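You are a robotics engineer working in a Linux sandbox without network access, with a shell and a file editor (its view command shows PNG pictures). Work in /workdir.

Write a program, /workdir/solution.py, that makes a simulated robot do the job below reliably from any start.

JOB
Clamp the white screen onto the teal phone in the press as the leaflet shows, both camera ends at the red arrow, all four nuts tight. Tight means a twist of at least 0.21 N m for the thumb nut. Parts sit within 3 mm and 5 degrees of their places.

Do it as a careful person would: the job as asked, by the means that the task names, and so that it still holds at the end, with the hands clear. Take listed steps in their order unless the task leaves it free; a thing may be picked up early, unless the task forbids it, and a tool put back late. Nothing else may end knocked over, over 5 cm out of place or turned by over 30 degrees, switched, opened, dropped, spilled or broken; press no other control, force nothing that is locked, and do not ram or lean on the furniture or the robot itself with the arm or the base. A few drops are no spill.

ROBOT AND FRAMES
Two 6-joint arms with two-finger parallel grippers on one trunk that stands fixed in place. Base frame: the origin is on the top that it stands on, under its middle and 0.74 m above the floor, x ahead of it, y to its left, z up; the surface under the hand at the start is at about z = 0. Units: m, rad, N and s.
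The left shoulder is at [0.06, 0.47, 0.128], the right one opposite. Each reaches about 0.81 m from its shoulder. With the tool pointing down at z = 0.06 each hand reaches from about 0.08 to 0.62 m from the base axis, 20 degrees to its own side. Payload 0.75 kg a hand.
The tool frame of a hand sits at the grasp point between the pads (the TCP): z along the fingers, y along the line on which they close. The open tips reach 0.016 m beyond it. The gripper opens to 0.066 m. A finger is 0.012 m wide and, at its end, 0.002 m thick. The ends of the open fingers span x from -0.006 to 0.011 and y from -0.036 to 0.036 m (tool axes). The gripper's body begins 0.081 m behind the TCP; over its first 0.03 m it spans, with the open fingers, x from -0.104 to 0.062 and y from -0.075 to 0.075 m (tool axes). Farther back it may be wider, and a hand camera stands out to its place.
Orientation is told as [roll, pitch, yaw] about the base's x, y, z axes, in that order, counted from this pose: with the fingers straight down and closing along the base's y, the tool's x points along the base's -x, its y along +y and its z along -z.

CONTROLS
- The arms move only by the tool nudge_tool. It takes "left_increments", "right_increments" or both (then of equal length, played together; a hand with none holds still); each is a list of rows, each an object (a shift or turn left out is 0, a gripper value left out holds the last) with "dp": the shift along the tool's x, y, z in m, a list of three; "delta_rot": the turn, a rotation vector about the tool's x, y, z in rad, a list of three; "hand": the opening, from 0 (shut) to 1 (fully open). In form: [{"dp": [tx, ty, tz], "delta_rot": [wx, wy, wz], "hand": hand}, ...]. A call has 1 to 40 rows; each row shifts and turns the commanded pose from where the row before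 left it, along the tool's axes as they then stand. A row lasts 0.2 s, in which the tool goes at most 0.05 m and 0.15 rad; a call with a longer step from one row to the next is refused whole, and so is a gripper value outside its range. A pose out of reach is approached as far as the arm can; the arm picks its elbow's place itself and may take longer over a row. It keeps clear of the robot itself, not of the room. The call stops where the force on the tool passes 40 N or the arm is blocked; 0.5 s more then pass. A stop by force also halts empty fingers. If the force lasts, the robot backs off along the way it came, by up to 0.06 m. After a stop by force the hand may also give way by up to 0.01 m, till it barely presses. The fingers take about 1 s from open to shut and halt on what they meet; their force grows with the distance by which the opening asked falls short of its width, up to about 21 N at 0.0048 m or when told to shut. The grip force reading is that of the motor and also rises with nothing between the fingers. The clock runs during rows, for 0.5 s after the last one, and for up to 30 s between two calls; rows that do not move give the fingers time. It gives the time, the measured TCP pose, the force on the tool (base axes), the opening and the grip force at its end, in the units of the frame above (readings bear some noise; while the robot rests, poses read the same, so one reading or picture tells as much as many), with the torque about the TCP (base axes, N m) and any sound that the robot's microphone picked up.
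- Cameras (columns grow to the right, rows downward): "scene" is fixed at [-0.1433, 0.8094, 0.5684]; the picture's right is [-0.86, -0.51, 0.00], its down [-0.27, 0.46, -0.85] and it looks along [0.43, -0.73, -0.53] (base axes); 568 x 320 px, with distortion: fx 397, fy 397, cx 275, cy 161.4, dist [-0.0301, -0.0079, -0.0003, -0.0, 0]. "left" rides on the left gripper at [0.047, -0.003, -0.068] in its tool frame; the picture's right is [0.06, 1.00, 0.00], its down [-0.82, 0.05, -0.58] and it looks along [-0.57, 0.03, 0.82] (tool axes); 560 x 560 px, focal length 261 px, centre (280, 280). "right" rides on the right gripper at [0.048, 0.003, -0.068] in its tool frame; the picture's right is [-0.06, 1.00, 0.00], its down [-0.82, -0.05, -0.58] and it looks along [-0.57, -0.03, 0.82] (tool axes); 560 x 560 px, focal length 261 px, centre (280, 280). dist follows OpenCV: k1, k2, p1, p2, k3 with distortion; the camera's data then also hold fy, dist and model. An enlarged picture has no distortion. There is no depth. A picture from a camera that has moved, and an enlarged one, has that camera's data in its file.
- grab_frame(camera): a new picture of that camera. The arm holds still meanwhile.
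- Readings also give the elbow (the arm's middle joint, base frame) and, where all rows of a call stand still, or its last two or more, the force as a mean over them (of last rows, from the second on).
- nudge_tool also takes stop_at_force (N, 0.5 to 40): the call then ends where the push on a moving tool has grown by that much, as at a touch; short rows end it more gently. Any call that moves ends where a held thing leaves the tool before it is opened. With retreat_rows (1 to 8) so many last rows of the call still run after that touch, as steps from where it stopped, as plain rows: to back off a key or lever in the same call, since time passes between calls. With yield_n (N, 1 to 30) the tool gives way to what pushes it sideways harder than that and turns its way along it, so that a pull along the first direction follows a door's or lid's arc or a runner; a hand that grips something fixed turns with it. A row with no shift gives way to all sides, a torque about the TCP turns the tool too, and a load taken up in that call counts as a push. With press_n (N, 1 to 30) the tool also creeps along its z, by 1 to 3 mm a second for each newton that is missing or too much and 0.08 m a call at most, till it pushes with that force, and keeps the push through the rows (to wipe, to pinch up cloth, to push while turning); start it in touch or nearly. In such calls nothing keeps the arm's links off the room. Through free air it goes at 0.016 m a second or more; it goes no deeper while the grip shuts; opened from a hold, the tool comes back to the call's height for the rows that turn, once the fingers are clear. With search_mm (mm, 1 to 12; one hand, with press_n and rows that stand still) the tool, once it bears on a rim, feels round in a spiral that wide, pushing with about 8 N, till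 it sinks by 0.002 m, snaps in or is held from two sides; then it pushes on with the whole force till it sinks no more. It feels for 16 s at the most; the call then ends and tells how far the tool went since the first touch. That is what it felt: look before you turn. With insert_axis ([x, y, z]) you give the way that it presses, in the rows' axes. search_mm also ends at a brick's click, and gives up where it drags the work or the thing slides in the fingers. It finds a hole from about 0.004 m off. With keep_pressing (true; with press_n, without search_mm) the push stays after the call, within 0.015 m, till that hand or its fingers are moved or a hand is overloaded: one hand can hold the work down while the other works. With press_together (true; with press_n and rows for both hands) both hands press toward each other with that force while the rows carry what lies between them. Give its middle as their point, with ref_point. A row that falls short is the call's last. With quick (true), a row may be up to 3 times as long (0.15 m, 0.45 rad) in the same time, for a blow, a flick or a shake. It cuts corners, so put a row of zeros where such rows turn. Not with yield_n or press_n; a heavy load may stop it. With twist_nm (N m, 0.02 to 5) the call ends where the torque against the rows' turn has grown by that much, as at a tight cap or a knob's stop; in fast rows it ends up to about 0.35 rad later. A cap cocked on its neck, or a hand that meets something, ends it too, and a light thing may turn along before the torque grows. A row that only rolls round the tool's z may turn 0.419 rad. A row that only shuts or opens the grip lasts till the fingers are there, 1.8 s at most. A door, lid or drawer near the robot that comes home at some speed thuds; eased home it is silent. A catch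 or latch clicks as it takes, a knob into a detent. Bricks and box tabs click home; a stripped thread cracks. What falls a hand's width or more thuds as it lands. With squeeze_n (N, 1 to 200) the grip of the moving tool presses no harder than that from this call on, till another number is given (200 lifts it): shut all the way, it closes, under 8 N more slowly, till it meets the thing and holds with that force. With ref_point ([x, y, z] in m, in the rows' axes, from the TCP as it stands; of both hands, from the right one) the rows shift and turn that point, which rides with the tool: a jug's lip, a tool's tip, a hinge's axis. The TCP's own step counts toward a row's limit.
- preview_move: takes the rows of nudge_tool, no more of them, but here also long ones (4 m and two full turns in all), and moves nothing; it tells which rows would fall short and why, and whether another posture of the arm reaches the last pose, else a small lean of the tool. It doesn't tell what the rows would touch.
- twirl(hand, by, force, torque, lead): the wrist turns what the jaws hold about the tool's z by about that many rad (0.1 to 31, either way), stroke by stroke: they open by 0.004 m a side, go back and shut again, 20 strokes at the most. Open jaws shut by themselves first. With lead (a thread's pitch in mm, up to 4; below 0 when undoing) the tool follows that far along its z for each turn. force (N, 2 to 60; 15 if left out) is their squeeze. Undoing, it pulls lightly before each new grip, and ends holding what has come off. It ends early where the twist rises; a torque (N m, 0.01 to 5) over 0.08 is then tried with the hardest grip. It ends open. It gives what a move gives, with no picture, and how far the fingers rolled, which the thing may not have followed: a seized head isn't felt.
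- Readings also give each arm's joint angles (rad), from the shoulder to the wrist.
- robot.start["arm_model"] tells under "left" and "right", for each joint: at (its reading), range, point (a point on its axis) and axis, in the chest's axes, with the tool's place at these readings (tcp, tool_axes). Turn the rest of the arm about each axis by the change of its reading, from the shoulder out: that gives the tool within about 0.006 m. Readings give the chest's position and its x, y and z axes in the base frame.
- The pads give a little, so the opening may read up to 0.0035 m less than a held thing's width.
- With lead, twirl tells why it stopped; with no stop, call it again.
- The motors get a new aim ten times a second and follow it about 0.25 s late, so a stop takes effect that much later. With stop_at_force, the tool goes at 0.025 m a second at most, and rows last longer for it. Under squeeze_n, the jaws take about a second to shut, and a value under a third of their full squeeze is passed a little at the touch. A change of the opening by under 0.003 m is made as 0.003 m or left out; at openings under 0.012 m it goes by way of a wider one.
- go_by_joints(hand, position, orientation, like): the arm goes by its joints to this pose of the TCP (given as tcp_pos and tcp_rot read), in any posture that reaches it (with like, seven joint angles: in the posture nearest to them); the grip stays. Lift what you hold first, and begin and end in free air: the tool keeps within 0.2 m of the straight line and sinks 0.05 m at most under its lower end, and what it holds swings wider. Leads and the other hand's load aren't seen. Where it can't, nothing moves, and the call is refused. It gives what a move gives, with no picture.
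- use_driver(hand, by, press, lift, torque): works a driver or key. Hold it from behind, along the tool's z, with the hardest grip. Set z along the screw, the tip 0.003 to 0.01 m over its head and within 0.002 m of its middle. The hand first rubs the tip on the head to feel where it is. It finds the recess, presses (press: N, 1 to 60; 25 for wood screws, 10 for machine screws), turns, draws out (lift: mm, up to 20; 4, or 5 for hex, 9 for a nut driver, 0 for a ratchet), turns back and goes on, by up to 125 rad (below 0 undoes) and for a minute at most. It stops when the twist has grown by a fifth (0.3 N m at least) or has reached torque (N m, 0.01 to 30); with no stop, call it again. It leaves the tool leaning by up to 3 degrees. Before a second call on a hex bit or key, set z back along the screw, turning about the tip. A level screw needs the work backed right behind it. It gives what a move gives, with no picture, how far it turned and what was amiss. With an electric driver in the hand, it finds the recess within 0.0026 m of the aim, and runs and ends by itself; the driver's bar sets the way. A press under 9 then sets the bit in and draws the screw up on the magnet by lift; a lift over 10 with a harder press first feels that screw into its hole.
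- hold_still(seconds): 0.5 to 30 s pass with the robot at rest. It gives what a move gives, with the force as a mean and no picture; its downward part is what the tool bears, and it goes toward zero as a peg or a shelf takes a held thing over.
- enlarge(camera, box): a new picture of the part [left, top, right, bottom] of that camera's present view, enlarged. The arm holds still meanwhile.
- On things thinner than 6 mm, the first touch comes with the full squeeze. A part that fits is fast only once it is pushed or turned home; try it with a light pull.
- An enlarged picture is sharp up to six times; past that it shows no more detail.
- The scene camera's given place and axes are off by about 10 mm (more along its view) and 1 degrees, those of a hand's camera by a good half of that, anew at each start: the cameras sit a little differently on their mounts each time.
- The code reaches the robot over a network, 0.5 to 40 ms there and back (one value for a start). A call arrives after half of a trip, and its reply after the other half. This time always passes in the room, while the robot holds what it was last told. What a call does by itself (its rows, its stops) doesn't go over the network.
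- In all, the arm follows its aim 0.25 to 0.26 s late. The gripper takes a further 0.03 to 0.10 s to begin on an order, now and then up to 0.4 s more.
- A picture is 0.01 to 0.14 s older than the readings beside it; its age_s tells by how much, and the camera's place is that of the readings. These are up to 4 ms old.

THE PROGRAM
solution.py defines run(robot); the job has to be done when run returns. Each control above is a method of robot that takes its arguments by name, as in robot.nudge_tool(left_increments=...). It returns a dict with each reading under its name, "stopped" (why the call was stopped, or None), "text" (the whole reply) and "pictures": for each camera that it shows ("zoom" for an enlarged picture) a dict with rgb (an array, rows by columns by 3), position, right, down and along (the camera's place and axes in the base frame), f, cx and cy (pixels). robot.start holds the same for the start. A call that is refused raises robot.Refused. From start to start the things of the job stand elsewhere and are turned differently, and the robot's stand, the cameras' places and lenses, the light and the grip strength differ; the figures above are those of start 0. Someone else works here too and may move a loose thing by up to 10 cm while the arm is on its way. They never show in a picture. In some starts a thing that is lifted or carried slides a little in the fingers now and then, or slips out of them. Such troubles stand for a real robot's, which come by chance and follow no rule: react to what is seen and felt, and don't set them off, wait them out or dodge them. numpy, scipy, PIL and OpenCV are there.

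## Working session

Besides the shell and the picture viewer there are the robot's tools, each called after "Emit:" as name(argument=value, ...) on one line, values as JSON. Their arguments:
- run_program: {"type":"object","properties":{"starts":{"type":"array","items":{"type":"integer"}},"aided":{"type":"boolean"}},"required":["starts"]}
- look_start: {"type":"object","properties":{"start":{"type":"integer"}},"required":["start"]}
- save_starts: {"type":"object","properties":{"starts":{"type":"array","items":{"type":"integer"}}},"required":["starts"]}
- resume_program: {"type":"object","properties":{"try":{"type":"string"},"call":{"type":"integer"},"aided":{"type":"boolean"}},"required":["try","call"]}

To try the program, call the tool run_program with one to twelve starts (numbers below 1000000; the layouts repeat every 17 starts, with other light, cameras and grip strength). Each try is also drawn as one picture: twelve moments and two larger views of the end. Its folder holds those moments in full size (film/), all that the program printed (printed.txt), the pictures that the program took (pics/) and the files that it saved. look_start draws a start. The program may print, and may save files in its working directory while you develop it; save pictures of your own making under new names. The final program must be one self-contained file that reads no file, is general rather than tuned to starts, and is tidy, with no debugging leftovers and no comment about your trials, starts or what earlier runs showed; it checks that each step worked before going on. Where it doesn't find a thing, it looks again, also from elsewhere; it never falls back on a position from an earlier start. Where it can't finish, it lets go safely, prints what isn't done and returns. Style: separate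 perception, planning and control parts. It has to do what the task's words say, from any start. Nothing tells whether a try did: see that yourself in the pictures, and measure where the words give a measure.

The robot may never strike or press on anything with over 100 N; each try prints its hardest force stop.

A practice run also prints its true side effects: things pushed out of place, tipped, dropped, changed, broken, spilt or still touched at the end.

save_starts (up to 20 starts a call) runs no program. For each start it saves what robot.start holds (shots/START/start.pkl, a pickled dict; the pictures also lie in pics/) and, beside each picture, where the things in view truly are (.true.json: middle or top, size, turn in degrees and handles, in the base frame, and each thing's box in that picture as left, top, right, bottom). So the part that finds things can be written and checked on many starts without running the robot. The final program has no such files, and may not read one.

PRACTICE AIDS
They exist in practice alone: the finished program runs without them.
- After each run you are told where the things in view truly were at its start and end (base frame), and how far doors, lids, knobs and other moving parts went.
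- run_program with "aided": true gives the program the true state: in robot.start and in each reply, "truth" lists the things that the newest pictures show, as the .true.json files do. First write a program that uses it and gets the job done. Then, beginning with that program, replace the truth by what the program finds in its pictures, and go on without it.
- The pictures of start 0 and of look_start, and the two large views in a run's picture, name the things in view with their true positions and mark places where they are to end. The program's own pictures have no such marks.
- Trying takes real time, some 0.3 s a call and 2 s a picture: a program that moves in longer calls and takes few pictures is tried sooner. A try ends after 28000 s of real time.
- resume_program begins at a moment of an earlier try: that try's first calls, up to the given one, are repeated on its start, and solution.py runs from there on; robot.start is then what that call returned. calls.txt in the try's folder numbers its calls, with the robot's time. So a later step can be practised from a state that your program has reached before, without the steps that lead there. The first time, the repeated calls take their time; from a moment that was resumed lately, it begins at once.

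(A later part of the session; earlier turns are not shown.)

```bash
cd /workdir; ls -la . dev tmp runs; cat dev/lib0.py dev/kin0.py
```

```text
.:
total 44
drwxr-xr-x  8 agent agent 4096 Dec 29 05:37 .
drwxr-xr-x 22 root  root  4096 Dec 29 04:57 ..
drwxr-xr-x  2 agent agent 4096 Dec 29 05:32 dev
drwxr-xr-x  2 agent agent 4096 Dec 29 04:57 pics
drwxr-xr-x 10 agent agent 4096 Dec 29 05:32 runs
drwxr-xr-x 19 agent agent 4096 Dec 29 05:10 shots
-rw-r--r--  1 agent agent 7002 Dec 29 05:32 solution.py
drwxr-xr-x  3 agent agent 4096 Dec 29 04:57 start0
drwxr-xr-x  2 agent agent 4096 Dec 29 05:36 tmp

dev:
total 48
drwxr-xr-x 2 agent agent 4096 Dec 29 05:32 .
drwxr-xr-x 8 agent agent 4096 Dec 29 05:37 ..
-rw-r--r-- 1 agent agent 1632 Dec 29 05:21 bundle.py
-rw-r--r-- 1 agent agent 1389 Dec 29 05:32 cal9.py
-rw-r--r-- 1 agent agent 1297 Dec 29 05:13 e1.py
-rw-r--r-- 1 agent agent 1316 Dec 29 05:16 e2.py
-rw-r--r-- 1 agent agent 1328 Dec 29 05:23 e3.py
-rw-r--r-- 1 agent agent 1896 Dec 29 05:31 e4.py
-rw-r--r-- 1 agent agent 1187 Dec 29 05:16 kin0.py
-rw-r--r-- 1 agent agent 2530 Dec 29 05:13 lib0.py
-rw-r--r-- 1 agent agent 6814 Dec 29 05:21 vis0.py

runs:
total 40
drwxr-xr-x 10 agent agent 4096 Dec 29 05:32 .
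drwxr-xr-x  8 agent agent 4096 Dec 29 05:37 ..
drwxr-xr-x  3 agent agent 4096 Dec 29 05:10 002_start1
drwxr-xr-x  4 agent agent 4096 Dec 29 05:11 003_start0
drwxr-xr-x  4 agent agent 4096 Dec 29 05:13 004_start0
drwxr-xr-x  4 agent agent 4096 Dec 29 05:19 005_start7
drwxr-xr-x  4 agent agent 4096 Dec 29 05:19 005_start9
drwxr-xr-x  4 agent agent 4096 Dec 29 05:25 006_start9
drwxr-xr-x  4 agent agent 4096 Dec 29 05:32 007_start9
drwxr-xr-x  4 agent agent 4096 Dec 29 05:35 008_start9

tmp:
total 12220
drwxr-xr-x 2 agent agent    4096 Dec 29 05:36 .
drwxr-xr-x 8 agent agent    4096 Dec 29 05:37 ..
-rw-r--r-- 1 agent agent 3703416 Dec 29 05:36 a.png
-rw-r--r-- 1 agent agent     672 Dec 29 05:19 a1.py
-rw-r--r-- 1 agent agent    2096 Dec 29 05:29 a10.py
-rw-r--r-- 1 agent agent     584 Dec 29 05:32 a11.py
-rw-r--r-- 1 agent agent     821 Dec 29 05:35 a12.py
-rw-r--r-- 1 agent agent    3807 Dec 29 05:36 a13.py
-rw-r--r-- 1 agent agent    1318 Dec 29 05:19 a2.py
-rw-r--r-- 1 agent agent     664 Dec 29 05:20 a3.py
-rw-r--r-- 1 agent agent     477 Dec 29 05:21 a4.py
-rw-r--r-- 1 agent agent    1022 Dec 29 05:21 a5.py
-rw-r--r-- 1 agent agent    1860 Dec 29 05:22 a6.py
-rw-r--r-- 1 agent agent     452 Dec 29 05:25 a7.py
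-rw-r--r-- 1 agent agent     379 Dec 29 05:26 a8.py
-rw-r--r-- 1 agent agent    3207 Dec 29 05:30 a9.py
-rw-r--r-- 1 agent agent 4160944 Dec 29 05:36 b.png
-rw-r--r-- 1 agent agent   27979 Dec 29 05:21 fits.pkl
-rw-r--r-- 1 agent agent     527 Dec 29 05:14 m.py
-rw-r--r-- 1 agent agent     572 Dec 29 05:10 mont.py
-rw-r--r-- 1 agent agent     593 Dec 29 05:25 plot.py
-rw-r--r-- 1 agent agent  151208 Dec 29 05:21 poses.pkl
-rw-r--r-- 1 agent agent 2380785 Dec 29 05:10 scene0.png
-rw-r--r-- 1 agent agent 2003973 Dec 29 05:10 scene1.png
import numpy as np, pickle, time, cv2
from PIL import Image
from scipy.spatial.transform import Rotation as Rot
np.set_printoptions(precision=4,suppress=True,linewidth=160)
R0=np.diag([-1.,1,-1])
def rv(v): return Rot.from_rotvec(v).as_matrix()
def lg(R): return Rot.from_matrix(R).as_rotvec()
def mk(R,p):
    T=np.eye(4);T[:3,:3]=R;T[:3,3]=p;return T
def rd(r,s): return mk(Rot.from_euler('xyz',r[s+'_tcp_rot']).as_matrix()@R0,r[s+'_tcp_pos'])
def down(p,yaw=0,pitch=0,roll=0): return mk(Rot.from_euler('xyz',[roll,pitch,yaw]).as_matrix()@R0,p)
class Bot:
    def __init__(s,robot):
        s.robot=robot;s.r=robot.start;s.cmd={a:rd(s.r,a) for a in('left','right')};s.log=[];s.n=0
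    def rows(s,a,T,step=0.04,rot=0.14):
        A=s.cmd[a];d=T[:3,3]-A[:3,3];w=lg(A[:3,:3].T@T[:3,:3])
        n=int(max(1,np.ceil(np.linalg.norm(d)/step),np.ceil(np.linalg.norm(w)/rot)))
        return [{'dp':((A[:3,:3]@rv(w*i/n)).T@d/n).tolist(),'delta_rot':(w/n).tolist()} for i in range(n)]
    def go(s,a,T,step=0.04,hand=None,**kw):
        rows=s.rows(a,T,step)
        if hand is not None: rows[0]['hand']=hand
        t=time.time()
        s.r=s.robot.nudge_tool(**{a+'_increments':rows},**kw); s.cmd[a]=T.copy()
        M=rd(s.r,a)
        odd=[l for l in s.r['text'].split('\n') if 'reach' in l or 'stop' in l or 'sound' in l]
        print(a,'go',T[:3,3],'err',(M[:3,3]-T[:3,3])*1e3,np.degrees(lg(M[:3,:3]@T[:3,:3].T)).round(2),'F',s.r[a+'_wrist_force'],'t',s.r['time'],'real %.2f'%(time.time()-t),s.r['stopped'] or '',odd or '')
        if odd or s.r['stopped']: s.cmd[a]=M
        return s.r
    def hand(s,a,v,**kw):
        s.r=s.robot.nudge_tool(**{a+'_increments':[{'hand':v}]},**kw)
        print(a,'hand',v,s.r[a+'_finger_gap'],s.r[a+'_gripper_force'],s.r['time'])
    def pic(s,a,box=None,tag=''):
        t=time.time()
        r=s.robot.grab_frame(camera=a) if box is None else s.robot.enlarge(camera=a,box=[int(b) for b in box])
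        p=r['pictures'][a if box is None else 'zoom']
        s.log.append(dict(pic=p,arm=a,tag=tag,box=box,r={k:v for k,v in s.r.items() if k!='pictures'},truth=r.get('truth'),keys={k:v for k,v in r.items() if k!='pictures'}))
        print('pic',len(s.log)-1,tag,box,'real %.2f'%(time.time()-t))
        return p
    def save(s): pickle.dump(s.log,open('log.pkl','wb'))
def proj(p,X):
    d=np.asarray(X)-p['position'];z=d@p['along']
    return np.stack([p['f']*(d@p['right'])/z+p['cx'],p['f']*(d@p['down'])/z+p['cy']],-1)
def things(r,name): return [t for t in r['truth'] if t['name']==name]
def Rz(a): c,s=np.cos(a),np.sin(a); return np.array([[c,-s,0],[s,c,0],[0,0,1.]])
def Ry(a): c,s=np.cos(a),np.sin(a); return np.array([[c,0,s],[0,1.,0],[-s,0,c]])
SH={'left':np.array([0.06,0.47,0.128]),'right':np.array([0.06,-0.47,0.128])}
L1,A1,L2,L3=0.30585,0.19595,0.3,0.1997
LO=np.array([-3.054,-1.815,0.035,-3.054,-1.83,-3.054]);HI=np.array([3.054,1.22,3.1,3.054,2.199,3.054])
def fk(a,q):
    A=Rz(q[0]);B=A@Ry(q[1]+q[2]);R=B@Rz(q[3])@Ry(q[4])@Rz(q[5])
    return mk(R,SH[a]+L1*(A@Ry(q[1]+A1))[:,2]+L2*B[:,2]+L3*R[:,2])
def ik(a,T):
    w=T[:3,3]-L3*T[:3,2]-SH[a];psi=np.arctan2(w[1],w[0]);r=np.hypot(w[0],w[1]);d=np.linalg.norm(w)
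    c=(d*d-L1*L1-L2*L2)/(2*L1*L2)
    if abs(c)>1: return None
    e=np.arccos(c);u=np.arctan2(r,w[2])-np.arctan2(L2*np.sin(e),L1+L2*np.cos(e))
    q2=u-A1;q3=e+A1
    W=(Rz(psi)@Ry(q2+q3)).T@T[:3,:3]
    return np.array([psi,q2,q3,np.arctan2(W[1,2],W[0,2]),np.arccos(np.clip(W[2,2],-1,1)),np.arctan2(W[2,1],-W[2,0])])
def qread(r,a):
    q=np.array(r[a+'_joint angles'])[[0,1,3,4,5,6]];s=1 if a=='right' else -1
    return q*[s,1,1,s,1,s]
def ok(a,T,m=0.08):
    q=ik(a,T)
    return q is not None and np.all(q>LO+m) and np.all(q<HI-m) and q[2]>0.4
```

```bash
cd /workdir; cat dev/vis0.py; cat dev/cal9.py; cat tmp/m.py
```

```text
from scipy.spatial import ConvexHull
from scipy import ndimage
inv=np.linalg.inv
def ap(T,P): return P@T[:3,:3].T+T[:3,3]
def tw(x): return mk(rv(x[3:]),x[:3])
def rrect(hx,hy,r,n=5):
    return np.array([[sx*(hx-r)+r*np.cos(a),sy*(hy-r)+r*np.sin(a)] for k,(sx,sy) in enumerate([(1,1),(-1,1),(-1,-1),(1,-1)]) for a in np.linspace(k,k+1,n)*np.pi/2])
class Shape:
    def __init__(s): s.P=[];s.D=[];s.G=[];s.solids=[];s.rods=[]
    def line(s,a,b,n,g=0,m=0.08):
        a,b=np.array(a,float),np.array(b,float)
        for t in np.linspace(m,1-m,n): s.P.append(a+(b-a)*t);s.D.append((b-a)/np.linalg.norm(b-a));s.G.append(g)
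    def loop(s,xy,z,n,g=0,m=0.08):
        for i in range(len(xy)): s.line([*xy[i-1],z],[*xy[i],z],n,g,m)
    def ring(s,x,y,z,r,n,g=0):
        for a in np.arange(n)*2*np.pi/n: s.P.append([x+r*np.cos(a),y+r*np.sin(a),z]);s.D.append([-np.sin(a),np.cos(a),0]);s.G.append(g)
    def solid(s,pts):
        e=ConvexHull(pts).equations;_,i=np.unique(e.round(6),axis=0,return_index=True);s.solids.append(e[np.sort(i)])
    def prism(s,xy,z0,z1): s.solid([[*p,z] for p in xy for z in(z0,z1)])
    def rod(s,x,y,r,z0,z1,n,g=0): s.rods.append((x,y,r,z0,z1,n,g))
    def samples(s,eye):
        P,D,G=[np.array(s.P).reshape(-1,3)],[np.array(s.D).reshape(-1,3)],[np.array(s.G)]
        for x,y,r,z0,z1,n,g in s.rods:
            d=eye[:2]-[x,y];a=np.arctan2(d[1],d[0]);b=np.arccos(min(1,r/np.hypot(*d)))
            for t in(a+b,a-b):
                P.append(np.c_[np.full(n,x+r*np.cos(t)),np.full(n,y+r*np.sin(t)),np.linspace(z0,z1,n)]);D.append(np.tile([0,0,1.],(n,1)));G.append(np.full(n,g))
        return np.vstack(P),np.vstack(D),np.concatenate(G)
def hidden(solids,eye,P,grow):
    out=np.zeros(len(P),bool)
    for e in solids:
        a=e[:,:3]@eye+e[:,3]-grow;b=P@e[:,:3].T+e[:,3]-grow
        t=a/np.where(abs(a-b)<1e-12,1e-12,a-b)
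        lo=np.where((a>0)&(b<=0),t,0).max(1);hi=np.where((a<=0)&(b>0),t,1).min(1)
        out|=(lo<hi)&~((a>0)&(b>0)).any(1)
    return out
class View:
    def __init__(s,p):
        s.rgb=p['rgb'];s.f=p['f'];s.c=np.array([p['cx'],p['cy']])-0.5
        u,_,v=np.linalg.svd(np.c_[p['right'],p['down'],p['along']]);s.T=mk(u@v,p['position'])
        s.im=cv2.GaussianBlur(np.sqrt(s.rgb.astype(np.float32)+4)*16,(0,0),0.7)
        s.mask=None
    def proj(s,X): return X[...,:2]/X[...,2:]*s.f+s.c
    def geo(s,Tco,P,D):
        X=ap(Tco,P);u=s.proj(X);t=s.proj(X+1e-4*D@Tco[:3,:3].T)-u;t/=np.linalg.norm(t,axis=1,keepdims=True)+1e-12
        return X,u,np.c_[-t[:,1],t[:,0]]
    def profile(s,u,n,R):
        k=np.arange(-R-1,R+2,dtype=np.float32);t=np.c_[n[:,1],-n[:,0]];acc=0
        for o in(-1.5,-.5,.5,1.5):
            q=((u+o*t)[:,None]+k[None,:,None]*n[:,None]).astype(np.float32)
            acc=acc+cv2.remap(s.im,q[...,0],q[...,1],cv2.INTER_LINEAR,borderMode=cv2.BORDER_REPLICATE)
        return np.linalg.norm(acc[:,2:]-acc[:,:-2],axis=2)/8/1.732
    def match(s,u,n,R,lo=1.5):
        g=s.profile(u,n,R+1);k=np.arange(-R,R+1);c=g[:,1:-1]
        pk=(c>=g[:,:-2])&(c>g[:,2:])&(c>lo)
        w=pk*np.sqrt(np.minimum(c,12))*np.exp(-(k/(0.8*R+.5))**2)
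        j=w.argmax(1);i=np.arange(len(u));a,b,c=g[i,j],g[i,j+1],g[i,j+2]
        return k[j]+0.5*(a-c)/np.minimum(a-2*b+c,-1e-6),w.max(1)>0,b
    def visible(s,sh,Tco,occl=()):
        eye=inv(Tco)[:3,3];P,D,G=sh.samples(eye);X=ap(Tco,P);u=s.proj(X);h,w=s.rgb.shape[:2]
        ok=(X[:,2]>0.01)&(u[:,0]>3)&(u[:,1]>3)&(u[:,0]<w-4)&(u[:,1]<h-4)&~hidden(sh.solids,eye,P,-1e-4)
        for o,T,g in occl: Ti=inv(T);ok&=~hidden(o.solids,Ti[:3,3],ap(Ti,X),g)
        if s.mask is not None: ok[ok]=~s.mask[u[ok,1].astype(int),u[ok,0].astype(int)]
        return P[ok],D[ok],G[ok]
def jac(v,Tco,P,n):
    X=ap(Tco,P);a=np.c_[n,-(n*X[:,:2]).sum(1)/X[:,2]]*v.f/X[:,2:];a=a@Tco[:3,:3]
    return np.c_[a,np.cross(P,a)]
def fit(v,sh,Tco,Rs=(12,8,5,3,2,2),occl=(),prior=None):
    for R in Rs:
        P,D,G=v.visible(sh,Tco,occl);X,u,n=v.geo(Tco,P,D);d,ok,g=v.match(u,n,R);m=u+d[:,None]*n
        for it in range(4):
            r=((m-v.proj(ap(Tco,P)))*n).sum(1);w=ok/(1+(r/(0.3+0.12*R))**2)**2;J=jac(v,Tco,P,n)
            H=J.T@(J*w[:,None]);x=np.linalg.solve(H+np.diag(prior if prior is not None else [1e3]*3+[10]*3),J.T@(w*r));Tco=Tco@tw(x)
    r=((m-v.proj(ap(Tco,P)))*n).sum(1)
    return Tco,dict(P=P,G=G,m=m,n=n,r=r,w=w,ok=ok,H=H,inl=np.mean(ok&(abs(r)<0.7)))
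def draw(v,items,S=2,flip=True):
    im=cv2.resize(v.rgb,None,fx=S,fy=S,interpolation=cv2.INTER_CUBIC)
    for sh,T in items:
        P,D,G=v.visible(sh,T)
        for u in v.proj(ap(T,P)): cv2.circle(im,tuple((((u+.5)*S-.5)*8).astype(int)),8,(0,255,0),-1,cv2.LINE_AA,3)
    return np.ascontiguousarray(im[::-1,::-1]) if flip else im
def base_shape(p):
    s=Shape();hx,hy,top,px,py,ph,pd,sx,sy,sr,st,tr,a0,a1,aw=np.array(p)*1e-3
    r=0.007
    for z,g in((top,0),):
        for k in(1,-1): s.line([-hx+r,k*hy,z],[hx-r,k*hy,z],40,g,0.01);s.line([k*hx,-hy+r,z],[k*hx,hy-r,z],25,g,0.01)
    s.prism(rrect(hx,hy,r),0,top-pd)
    for i in(1,-1):
        for j in(1,-1):
            sq=np.array([[1,1],[-1,1],[-1,-1],[1,-1]])*ph+[i*px,j*py];s.loop(sq,top,8,1,0.15);s.loop(sq,top-pd,8,2,0.2)
            s.rod(i*sx,j*sy,sr,top+0.004,st-0.004,8,3);s.ring(i*sx,j*sy,st,tr,10,4)
            s.prism([[i*sx+sr*np.cos(a),j*sy+sr*np.sin(a)] for a in np.arange(8)*np.pi/4],top,st-0.001)
    for x0,x1,y0,y1 in[(-hx,hx,py+ph,hy),(-hx,hx,-hy,-py-ph),(-hx,hx,ph-py,py-ph),(-hx,-px-ph,-hy,hy),(px+ph,hx,-hy,hy),(ph-px,px-ph,-hy,hy)]:
        s.prism([[x0,y0],[x1,y0],[x1,y1],[x0,y1]],0,top)
    s.loop([[-a0,0],[-a1,aw],[-a1,-aw]],top,7,5,0.15)
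    return s
BP=np.array([102,64,16,58.5,25.5,12.4,5,87,46,4,56,3,98,80,13.])
def darkmask(v):
    g=cv2.GaussianBlur(v.rgb.max(2),(0,0),1.5);m=cv2.morphologyEx((g<52).astype(np.uint8),cv2.MORPH_OPEN,np.ones((7,7)))
    return cv2.dilate(m,np.ones((11,11)))>0
def coarse(v,sh,Tco,span=0.13):
    im=cv2.GaussianBlur(v.im,(0,0),1.5);gx=cv2.Sobel(im,-1,1,0)/8;gy=cv2.Sobel(im,-1,0,1)/8
    if v.mask is not None: gx[v.mask]=0;gy[v.mask]=0
    P,D,G=v.visible(sh,Tco);k=np.isin(G,(0,1,5));P,D=P[k],D[k];best=(-1,)
    X,u,n=v.geo(Tco,P,D);h,w=im.shape[:2]
    for roll in np.linspace(-.08,.08,5):
      for sc in(.95,1,1.05):
        Tr=mk(Rz(roll),[0,0,0])@Tco;Tr[:3,3]*=sc;X=ap(Tr,P)
        for a in np.arange(-span,span,.012):
            Rs=Rot.from_rotvec([[a,b,0] for b in np.arange(-span,span,.012)]).as_matrix()
            u=v.proj(np.einsum('kij,nj->kni',Rs,X)).round().astype(int);x=u[...,0].clip(0,w-1);y=u[...,1].clip(0,h-1)
            sco=np.minimum(np.linalg.norm(gx[y,x]*n[:,:1]+gy[y,x]*n[:,1:],axis=2),12).sum(1);j=sco.argmax()
            if sco[j]>best[0]: best=(sco[j],mk(Rs[j],[0,0,0])@Tr)
    return best[1]
BP=np.array([102,64,17.5,58.35,25.35,12.35,5.6,86.1,46.05,3.95,56,3,98.7,79.85,13.65])
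CAL={'left': ([[0.060753, -0.816254, -0.57449, 0.047123], [0.998152, 0.050159, 0.034289, -0.002324], [0.000827, -0.575511, 0.817793, -0.067941], [0.0, 0.0, 0.0, 1.0]], [-0.004036, -0.011321, 0.001873, -0.012073, -0.013894, 0.003378, -0.000246, -0.002141, -0.003132, -0.002397, 0.00353, 0.002718, 0.0, -0.0, 1.4e-05, -0.0, 0.000189, -0.000846, -0.001457, 0.003168, 0.0, -0.0, 0.0, -0.0, -0.0, 0.0, 0.0, -0.000272, 0.002872, -0.001052, 0.002728, 0.007372, -0.000711]), 'right': ([[-0.05915, -0.817242, -0.573251, 0.047052], [0.998249, -0.048685, -0.033596, 0.002756], [-0.000453, -0.574235, 0.818691, -0.067975], [0.0, 0.0, 0.0, 1.0]], [0.01416, -0.00398, -0.004061, -0.058715, -0.030252, -0.083125, 0.00363, -0.007121, -0.000279, -0.018338, -0.001827, -0.00619, 0.0, 0.0, -1e-06, -0.0, 0.000359, 0.000947, -0.003294, -0.006032, -0.0, 0.0, 0.0, 0.0, -0.0, -0.0, 0.0, -0.00685, 0.002954, -0.004688, -0.004151, -0.002796, 0.000494])}
def grav(a,q):
    def U(q):
        A=Rz(q[0]);B=A@Ry(q[1]+q[2]);R=B@Rz(q[3])@Ry(q[4])@Rz(q[5]);e=L1*(A@Ry(q[1]+A1))[2,2];w=e+L2*B[2,2]
        return 9.81*(0.8*e*0.7+0.8*(e+0.55*L2*B[2,2])+0.9*(w+0.09*R[2,2]))
    return np.array([-(U(q+1e-5*e)-U(q))/1e-5 for e in np.eye(6)])

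def truecam(a,Tc):
    M0,x=map(np.array,CAL[a]);q=ik(a,Tc@np.linalg.inv(M0));t=lambda x:mk(rv(x[3:]),x[:3])
    return t(x[27:33])@fk(a,q+x[:6]+x[15:21]*grav(a,q))@M0@t(x[6:12])
import pickle,sys,numpy as np,cv2
from PIL import Image
log=pickle.load(open(sys.argv[1]+'/log.pkl','rb'))
idx=[int(a) for a in sys.argv[3:]]; nc=int(sys.argv[2])
ims=[]
for i in idx:
    im=np.ascontiguousarray(log[i]['pic']['rgb'][::-1,::-1]); im=cv2.resize(im,(560,560)) if im.shape[:2]!=(560,560) else im
    cv2.putText(im,str(i),(5,25),0,0.8,(255,0,0),2); ims.append(im)
while len(ims)%nc: ims.append(ims[0]*0)
Image.fromarray(np.vstack([np.hstack(ims[i:i+nc]) for i in range(0,len(ims),nc)])).save('/workdir/tmp/a.png')
```

View /workdir/start0/pics/000_scene.png

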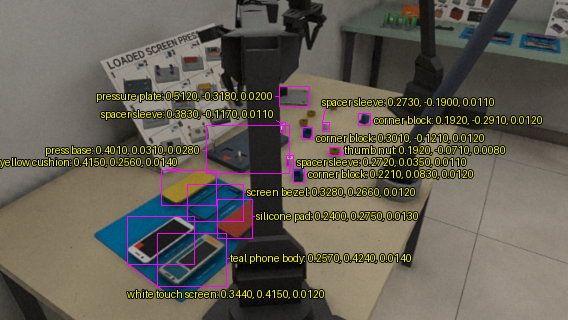

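```bash
cd /workdir; python tmp/m.py runs/008_start9 4 0 7 14 21 24 31 38 45 52 2 9 16; cat tmp/a13.py; cat dev/e4.py
```

```text
for f in('lib0','kin0','vis0','bundle'): exec(open(f'/workdir/dev/{f}.py').read())
log=pickle.load(open('runs/008_start9/log.pkl','rb'))
def block(p):
    h,top,fl,w,cw,cz,bz=np.array(p)*1e-3;s=Shape();a=h-w;b=a+cw;z=top-cz
    s.loop([[h,h],[-h,h],[-h,b],[b,b],[b,-h],[h,-h]],top,6,0,.15)
    s.line([-h,a,z],[a,a,z],8,1);s.line([a,-h,z],[a,a,z],8,1)
    s.line([-h,a,fl],[a,a,fl],6,2);s.line([a,-h,fl],[a,a,fl],6,2);s.line([-h,-h,fl],[a,-h,fl],8,3);s.line([-h,-h,fl],[-h,a,fl],8,3)
    for x,y,z0,z1 in((h,h,bz,top),(-h,h,bz,top),(h,-h,bz,top),(-h,-h,bz,fl),(-h,a,fl,z),(a,-h,fl,z)): s.line([x,y,z0],[x,y,z1],6,4,.15)
    s.loop([[h,h],[-h,h],[-h,-h],[h,-h]],bz,8,5)
    s.prism([[h,h],[-h,h],[-h,-h],[h,-h]],0,fl)
    pr=[(h,0),(h,top),(b,top),(a,z),(a,0)]
    s.solid([[u,y,v] for u,v in pr for y in(-h,h)]);s.solid([[y,u,v] for u,v in pr for y in(-h,h)])
    return s
def circ(r,n,ph=0): return np.array([[r*np.cos(a),r*np.sin(a)] for a in (np.arange(n)+ph)*2*np.pi/n])
def sleeve(p):
    R,top,r=np.array(p)*1e-3;s=Shape();s.ring(0,0,top,R,32,0);s.ring(0,0,top,r,20,1);s.ring(0,0,0,R,32,2);s.rod(0,0,R,.002,top-.002,10,3);s.prism(circ(R,32),0,top);return s
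def nut(p):
    R,top,r,z=np.array(p)*1e-3;s=Shape();s.loop(circ(R,12),top,3,0,.25);s.ring(0,0,top,r,20,1);s.loop(circ(R,12),z,3,2,.25);s.prism(circ(R,12),z,top);return s
def rloop(s,hx,hy,r,z,g,cx=0,cy=0,n=(24,12)):
    for k in(1,-1): s.line([cx-hx+r,cy+k*hy,z],[cx+hx-r,cy+k*hy,z],n[0],g,.02);s.line([cx+k*hx,cy-hy+r,z],[cx+k*hx,cy+hy-r,z],n[1],g,.02)
def plate(p):
    hx,hy,top,sx,sy,r,bx,by,bt,bb=np.array(p)*1e-3;s=Shape();rloop(s,hx,hy,.004,top,0);rloop(s,hx,hy,.004,0,3)
    for i in(1,-1):
        for j in(1,-1): s.ring(i*sx,j*sy,top,r,12,1)
    s.prism(rrect(hx,hy,.002),0,top);s.prism(rrect(bx,by,.003),top,bt);rloop(s,bx,by,.005,bt,2,n=(10,3));return s
def flat(p):
    hx,hy,th,r=np.array(p[:4])*1e-3;s=Shape();rloop(s,hx,hy,r,.011+th,0);rloop(s,hx,hy,r,.011,1)
    for sx in(1,-1):
        for sy in(1,-1):
            for a in(.5,.785,1.07): s.P.append([sx*(hx-r+r*np.cos(a)),sy*(hy-r+r*np.sin(a)),.011+th]);s.D.append([-sx*np.sin(a),sy*np.cos(a),0]);s.G.append(2)
    if len(p)>4:
        x0,x1,y0,y1=np.array(p[4:8])*1e-3;rloop(s,(x1-x0)/2,(y1-y0)/2,.006,.011+th,3,(x0+x1)/2,(y0+y1)/2)
    s.prism(rrect(hx,hy,r),.011,.011+th);return s
jobs=dict(block=(block,[12,24,5.6,8,2.5,3,0.6],[0,2,3,4,5,6]),sleeve=(sleeve,[9,21,4.6],[1,2]),nut=(nut,[14,15,4.1,4],[2,3]),plate=(plate,[100,60,8,86,46,4.6,22,7,40,14],[1,2,3,4,5,6,7,8]),
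 pad=(flat,[62,29,4,7],[1,2,3]),cushion=(flat,[62,29,6,7],[1,2,3]),bezel=(flat,[62,29,2,7,-59,59,-26,26],[1,2,3,4,5,6,7]),screen=(flat,[62,29,3,7,-48,52,-26,26],[1,2,3,4,5,6,7]),phone=(flat,[62,29,6.5,7,-22,44,-22,13],[1,2,3,4,5,6,7]))
ims=[]
for name,(fn,p,free) in jobs.items():
    L=[l for l in log if l['tag']==name];V=[View(l['pic']) for l in L];sh=fn(p)
    if name in('block','nut'):
        def sc(a):
            return sum(fit(v,sh,inv(l['Tc'])@l['To']@mk(Rz(a),[0,0,0]),Rs=(25,12,5,3),prior=[1e5]*3+[1e4]*3)[1]['inl'] for v,l in zip(V,L))
        A=np.arange(4)*np.pi/2 if name=='block' else np.radians([0,15]);a=A[np.argmax([sc(a) for a in A])];print('yaw',np.degrees(a))
    else: a=0
    Ts=[fit(v,sh,inv(l['Tc'])@l['To']@mk(Rz(a),[0,0,0]),Rs=(25,15,10,6) if v.f>900 else (8,5),prior=[1e6]*3+[1e5]*3)[0] for v,l in zip(V,L)]
    print(name,end=' ');p,Ts=bundle(fn,p,free,V,Ts,its=(14,12,8,6,4,3,3) if V[0].f>900 else (8,6,5,4,3,2,2),prior=[1e4]*3+[1e5]*3)
    print('    pos',np.mean([(l['Tc']@T)[:3,3] for l,T in zip(L,Ts)],0)*1e3,np.std([(l['Tc']@T)[:3,3] for l,T in zip(L,Ts)],0)*1e3)
    k={'plate':1,'screen':4,'phone':4,'bezel':4}.get(name,3);ims.append(draw(V[k],[(fn(p),Ts[k])],S=1))
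Image.fromarray(np.vstack([np.hstack(ims[3*i:3*i+3]) for i in range(3)])).save('tmp/a.png')
import io,contextlib
def run(robot):
    with contextlib.redirect_stdout(open('out.txt','w')):
        run2(robot)
def run2(robot):
    b=Bot(robot); S=robot.start
    b.go('left',down([0.3,0.35,0.2],-0.3));b.go('right',down([0.3,-0.35,0.2],0.3))
    jobs=[('right','block',[0.351,-0.048,0.012],-64,0.022,0.12),('right','sleeve',[0.169,-0.258,0.011],0,0.02,0.12),('right','nut',[0.388,-0.135,0.008],-144,0.022,0.12),('right','plate',[0.47,-0.29,0.02],-90,0.13,0.2),
      ('left','pad',[0.254,0.173,0.013],-67,0.07,0.15),('left','bezel',[0.335,0.208,0.012],-67,0.07,0.15),('left','cushion',[0.416,0.242,0.014],-67,0.07,0.15),('left','screen',[0.277,0.346,0.012],-67,0.07,0.15),('left','phone',[0.196,0.312,0.014],-67,0.07,0.15)]
    for a,name,c,oy,rad,dist in jobs:
        c=np.array(c);psi=np.arctan2(*(c-SH[a])[1::-1]);n=0
        for dy,pitch,k in((-1.9,0,1),(-1.1,-0.45,1.1),(-0.4,0.3,1),(0.1,-0.7,1.25),(0.6,0,1),(1.2,-0.4,1.1),(2.0,0.1,1)):
            R=Rz(psi+dy)@Ry(pitch)@R0;v=R@np.array([-0.3,0,0.954])
            if name in('plate',) or a=='left': v=R@np.array([-0.12,0,0.993])
            T=mk(R,c-v*dist*k-R@[0.047,0,-0.068])
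            if not ok(a,T) or T[2,3]<0.045 or T[0,3]>0.47 or np.linalg.norm((T[:3,3]-SH[a])[:2])<0.17: continue
            if name in('block','nut') and T[2,3]<0.085 and T[0,3]<0.325 and T[1,3]>-0.18: continue
            A=b.cmd[a].copy();A[2,3]=max(A[2,3],0.11);b.go(a,A);A=T.copy();A[2,3]=max(A[2,3],0.11);b.go(a,A);b.go(a,T);b.r=robot.hold_still(seconds=0.5)
            Tc=truecam(a,rd(b.r,a)@np.array(CAL[a][0]));X=np.linalg.inv(Tc)@np.r_[c,1];u=X[:2]/X[2]*260.6+280;h=int(min(280,max(47,1.25*rad/X[2]*260.6)))
            lo=np.clip(u-h,0,560-2*h).astype(int);b.pic(a,[*lo,*(lo+2*h)],tag=name);b.log[-1].update(Tc=Tc,To=mk(Rz(np.radians(oy)),[c[0],c[1],0]))
        A=b.cmd[a].copy();A[2,3]=0.13;b.go(a,A);b.go(a,down(A[:3,3],psi))
    b.save()
```

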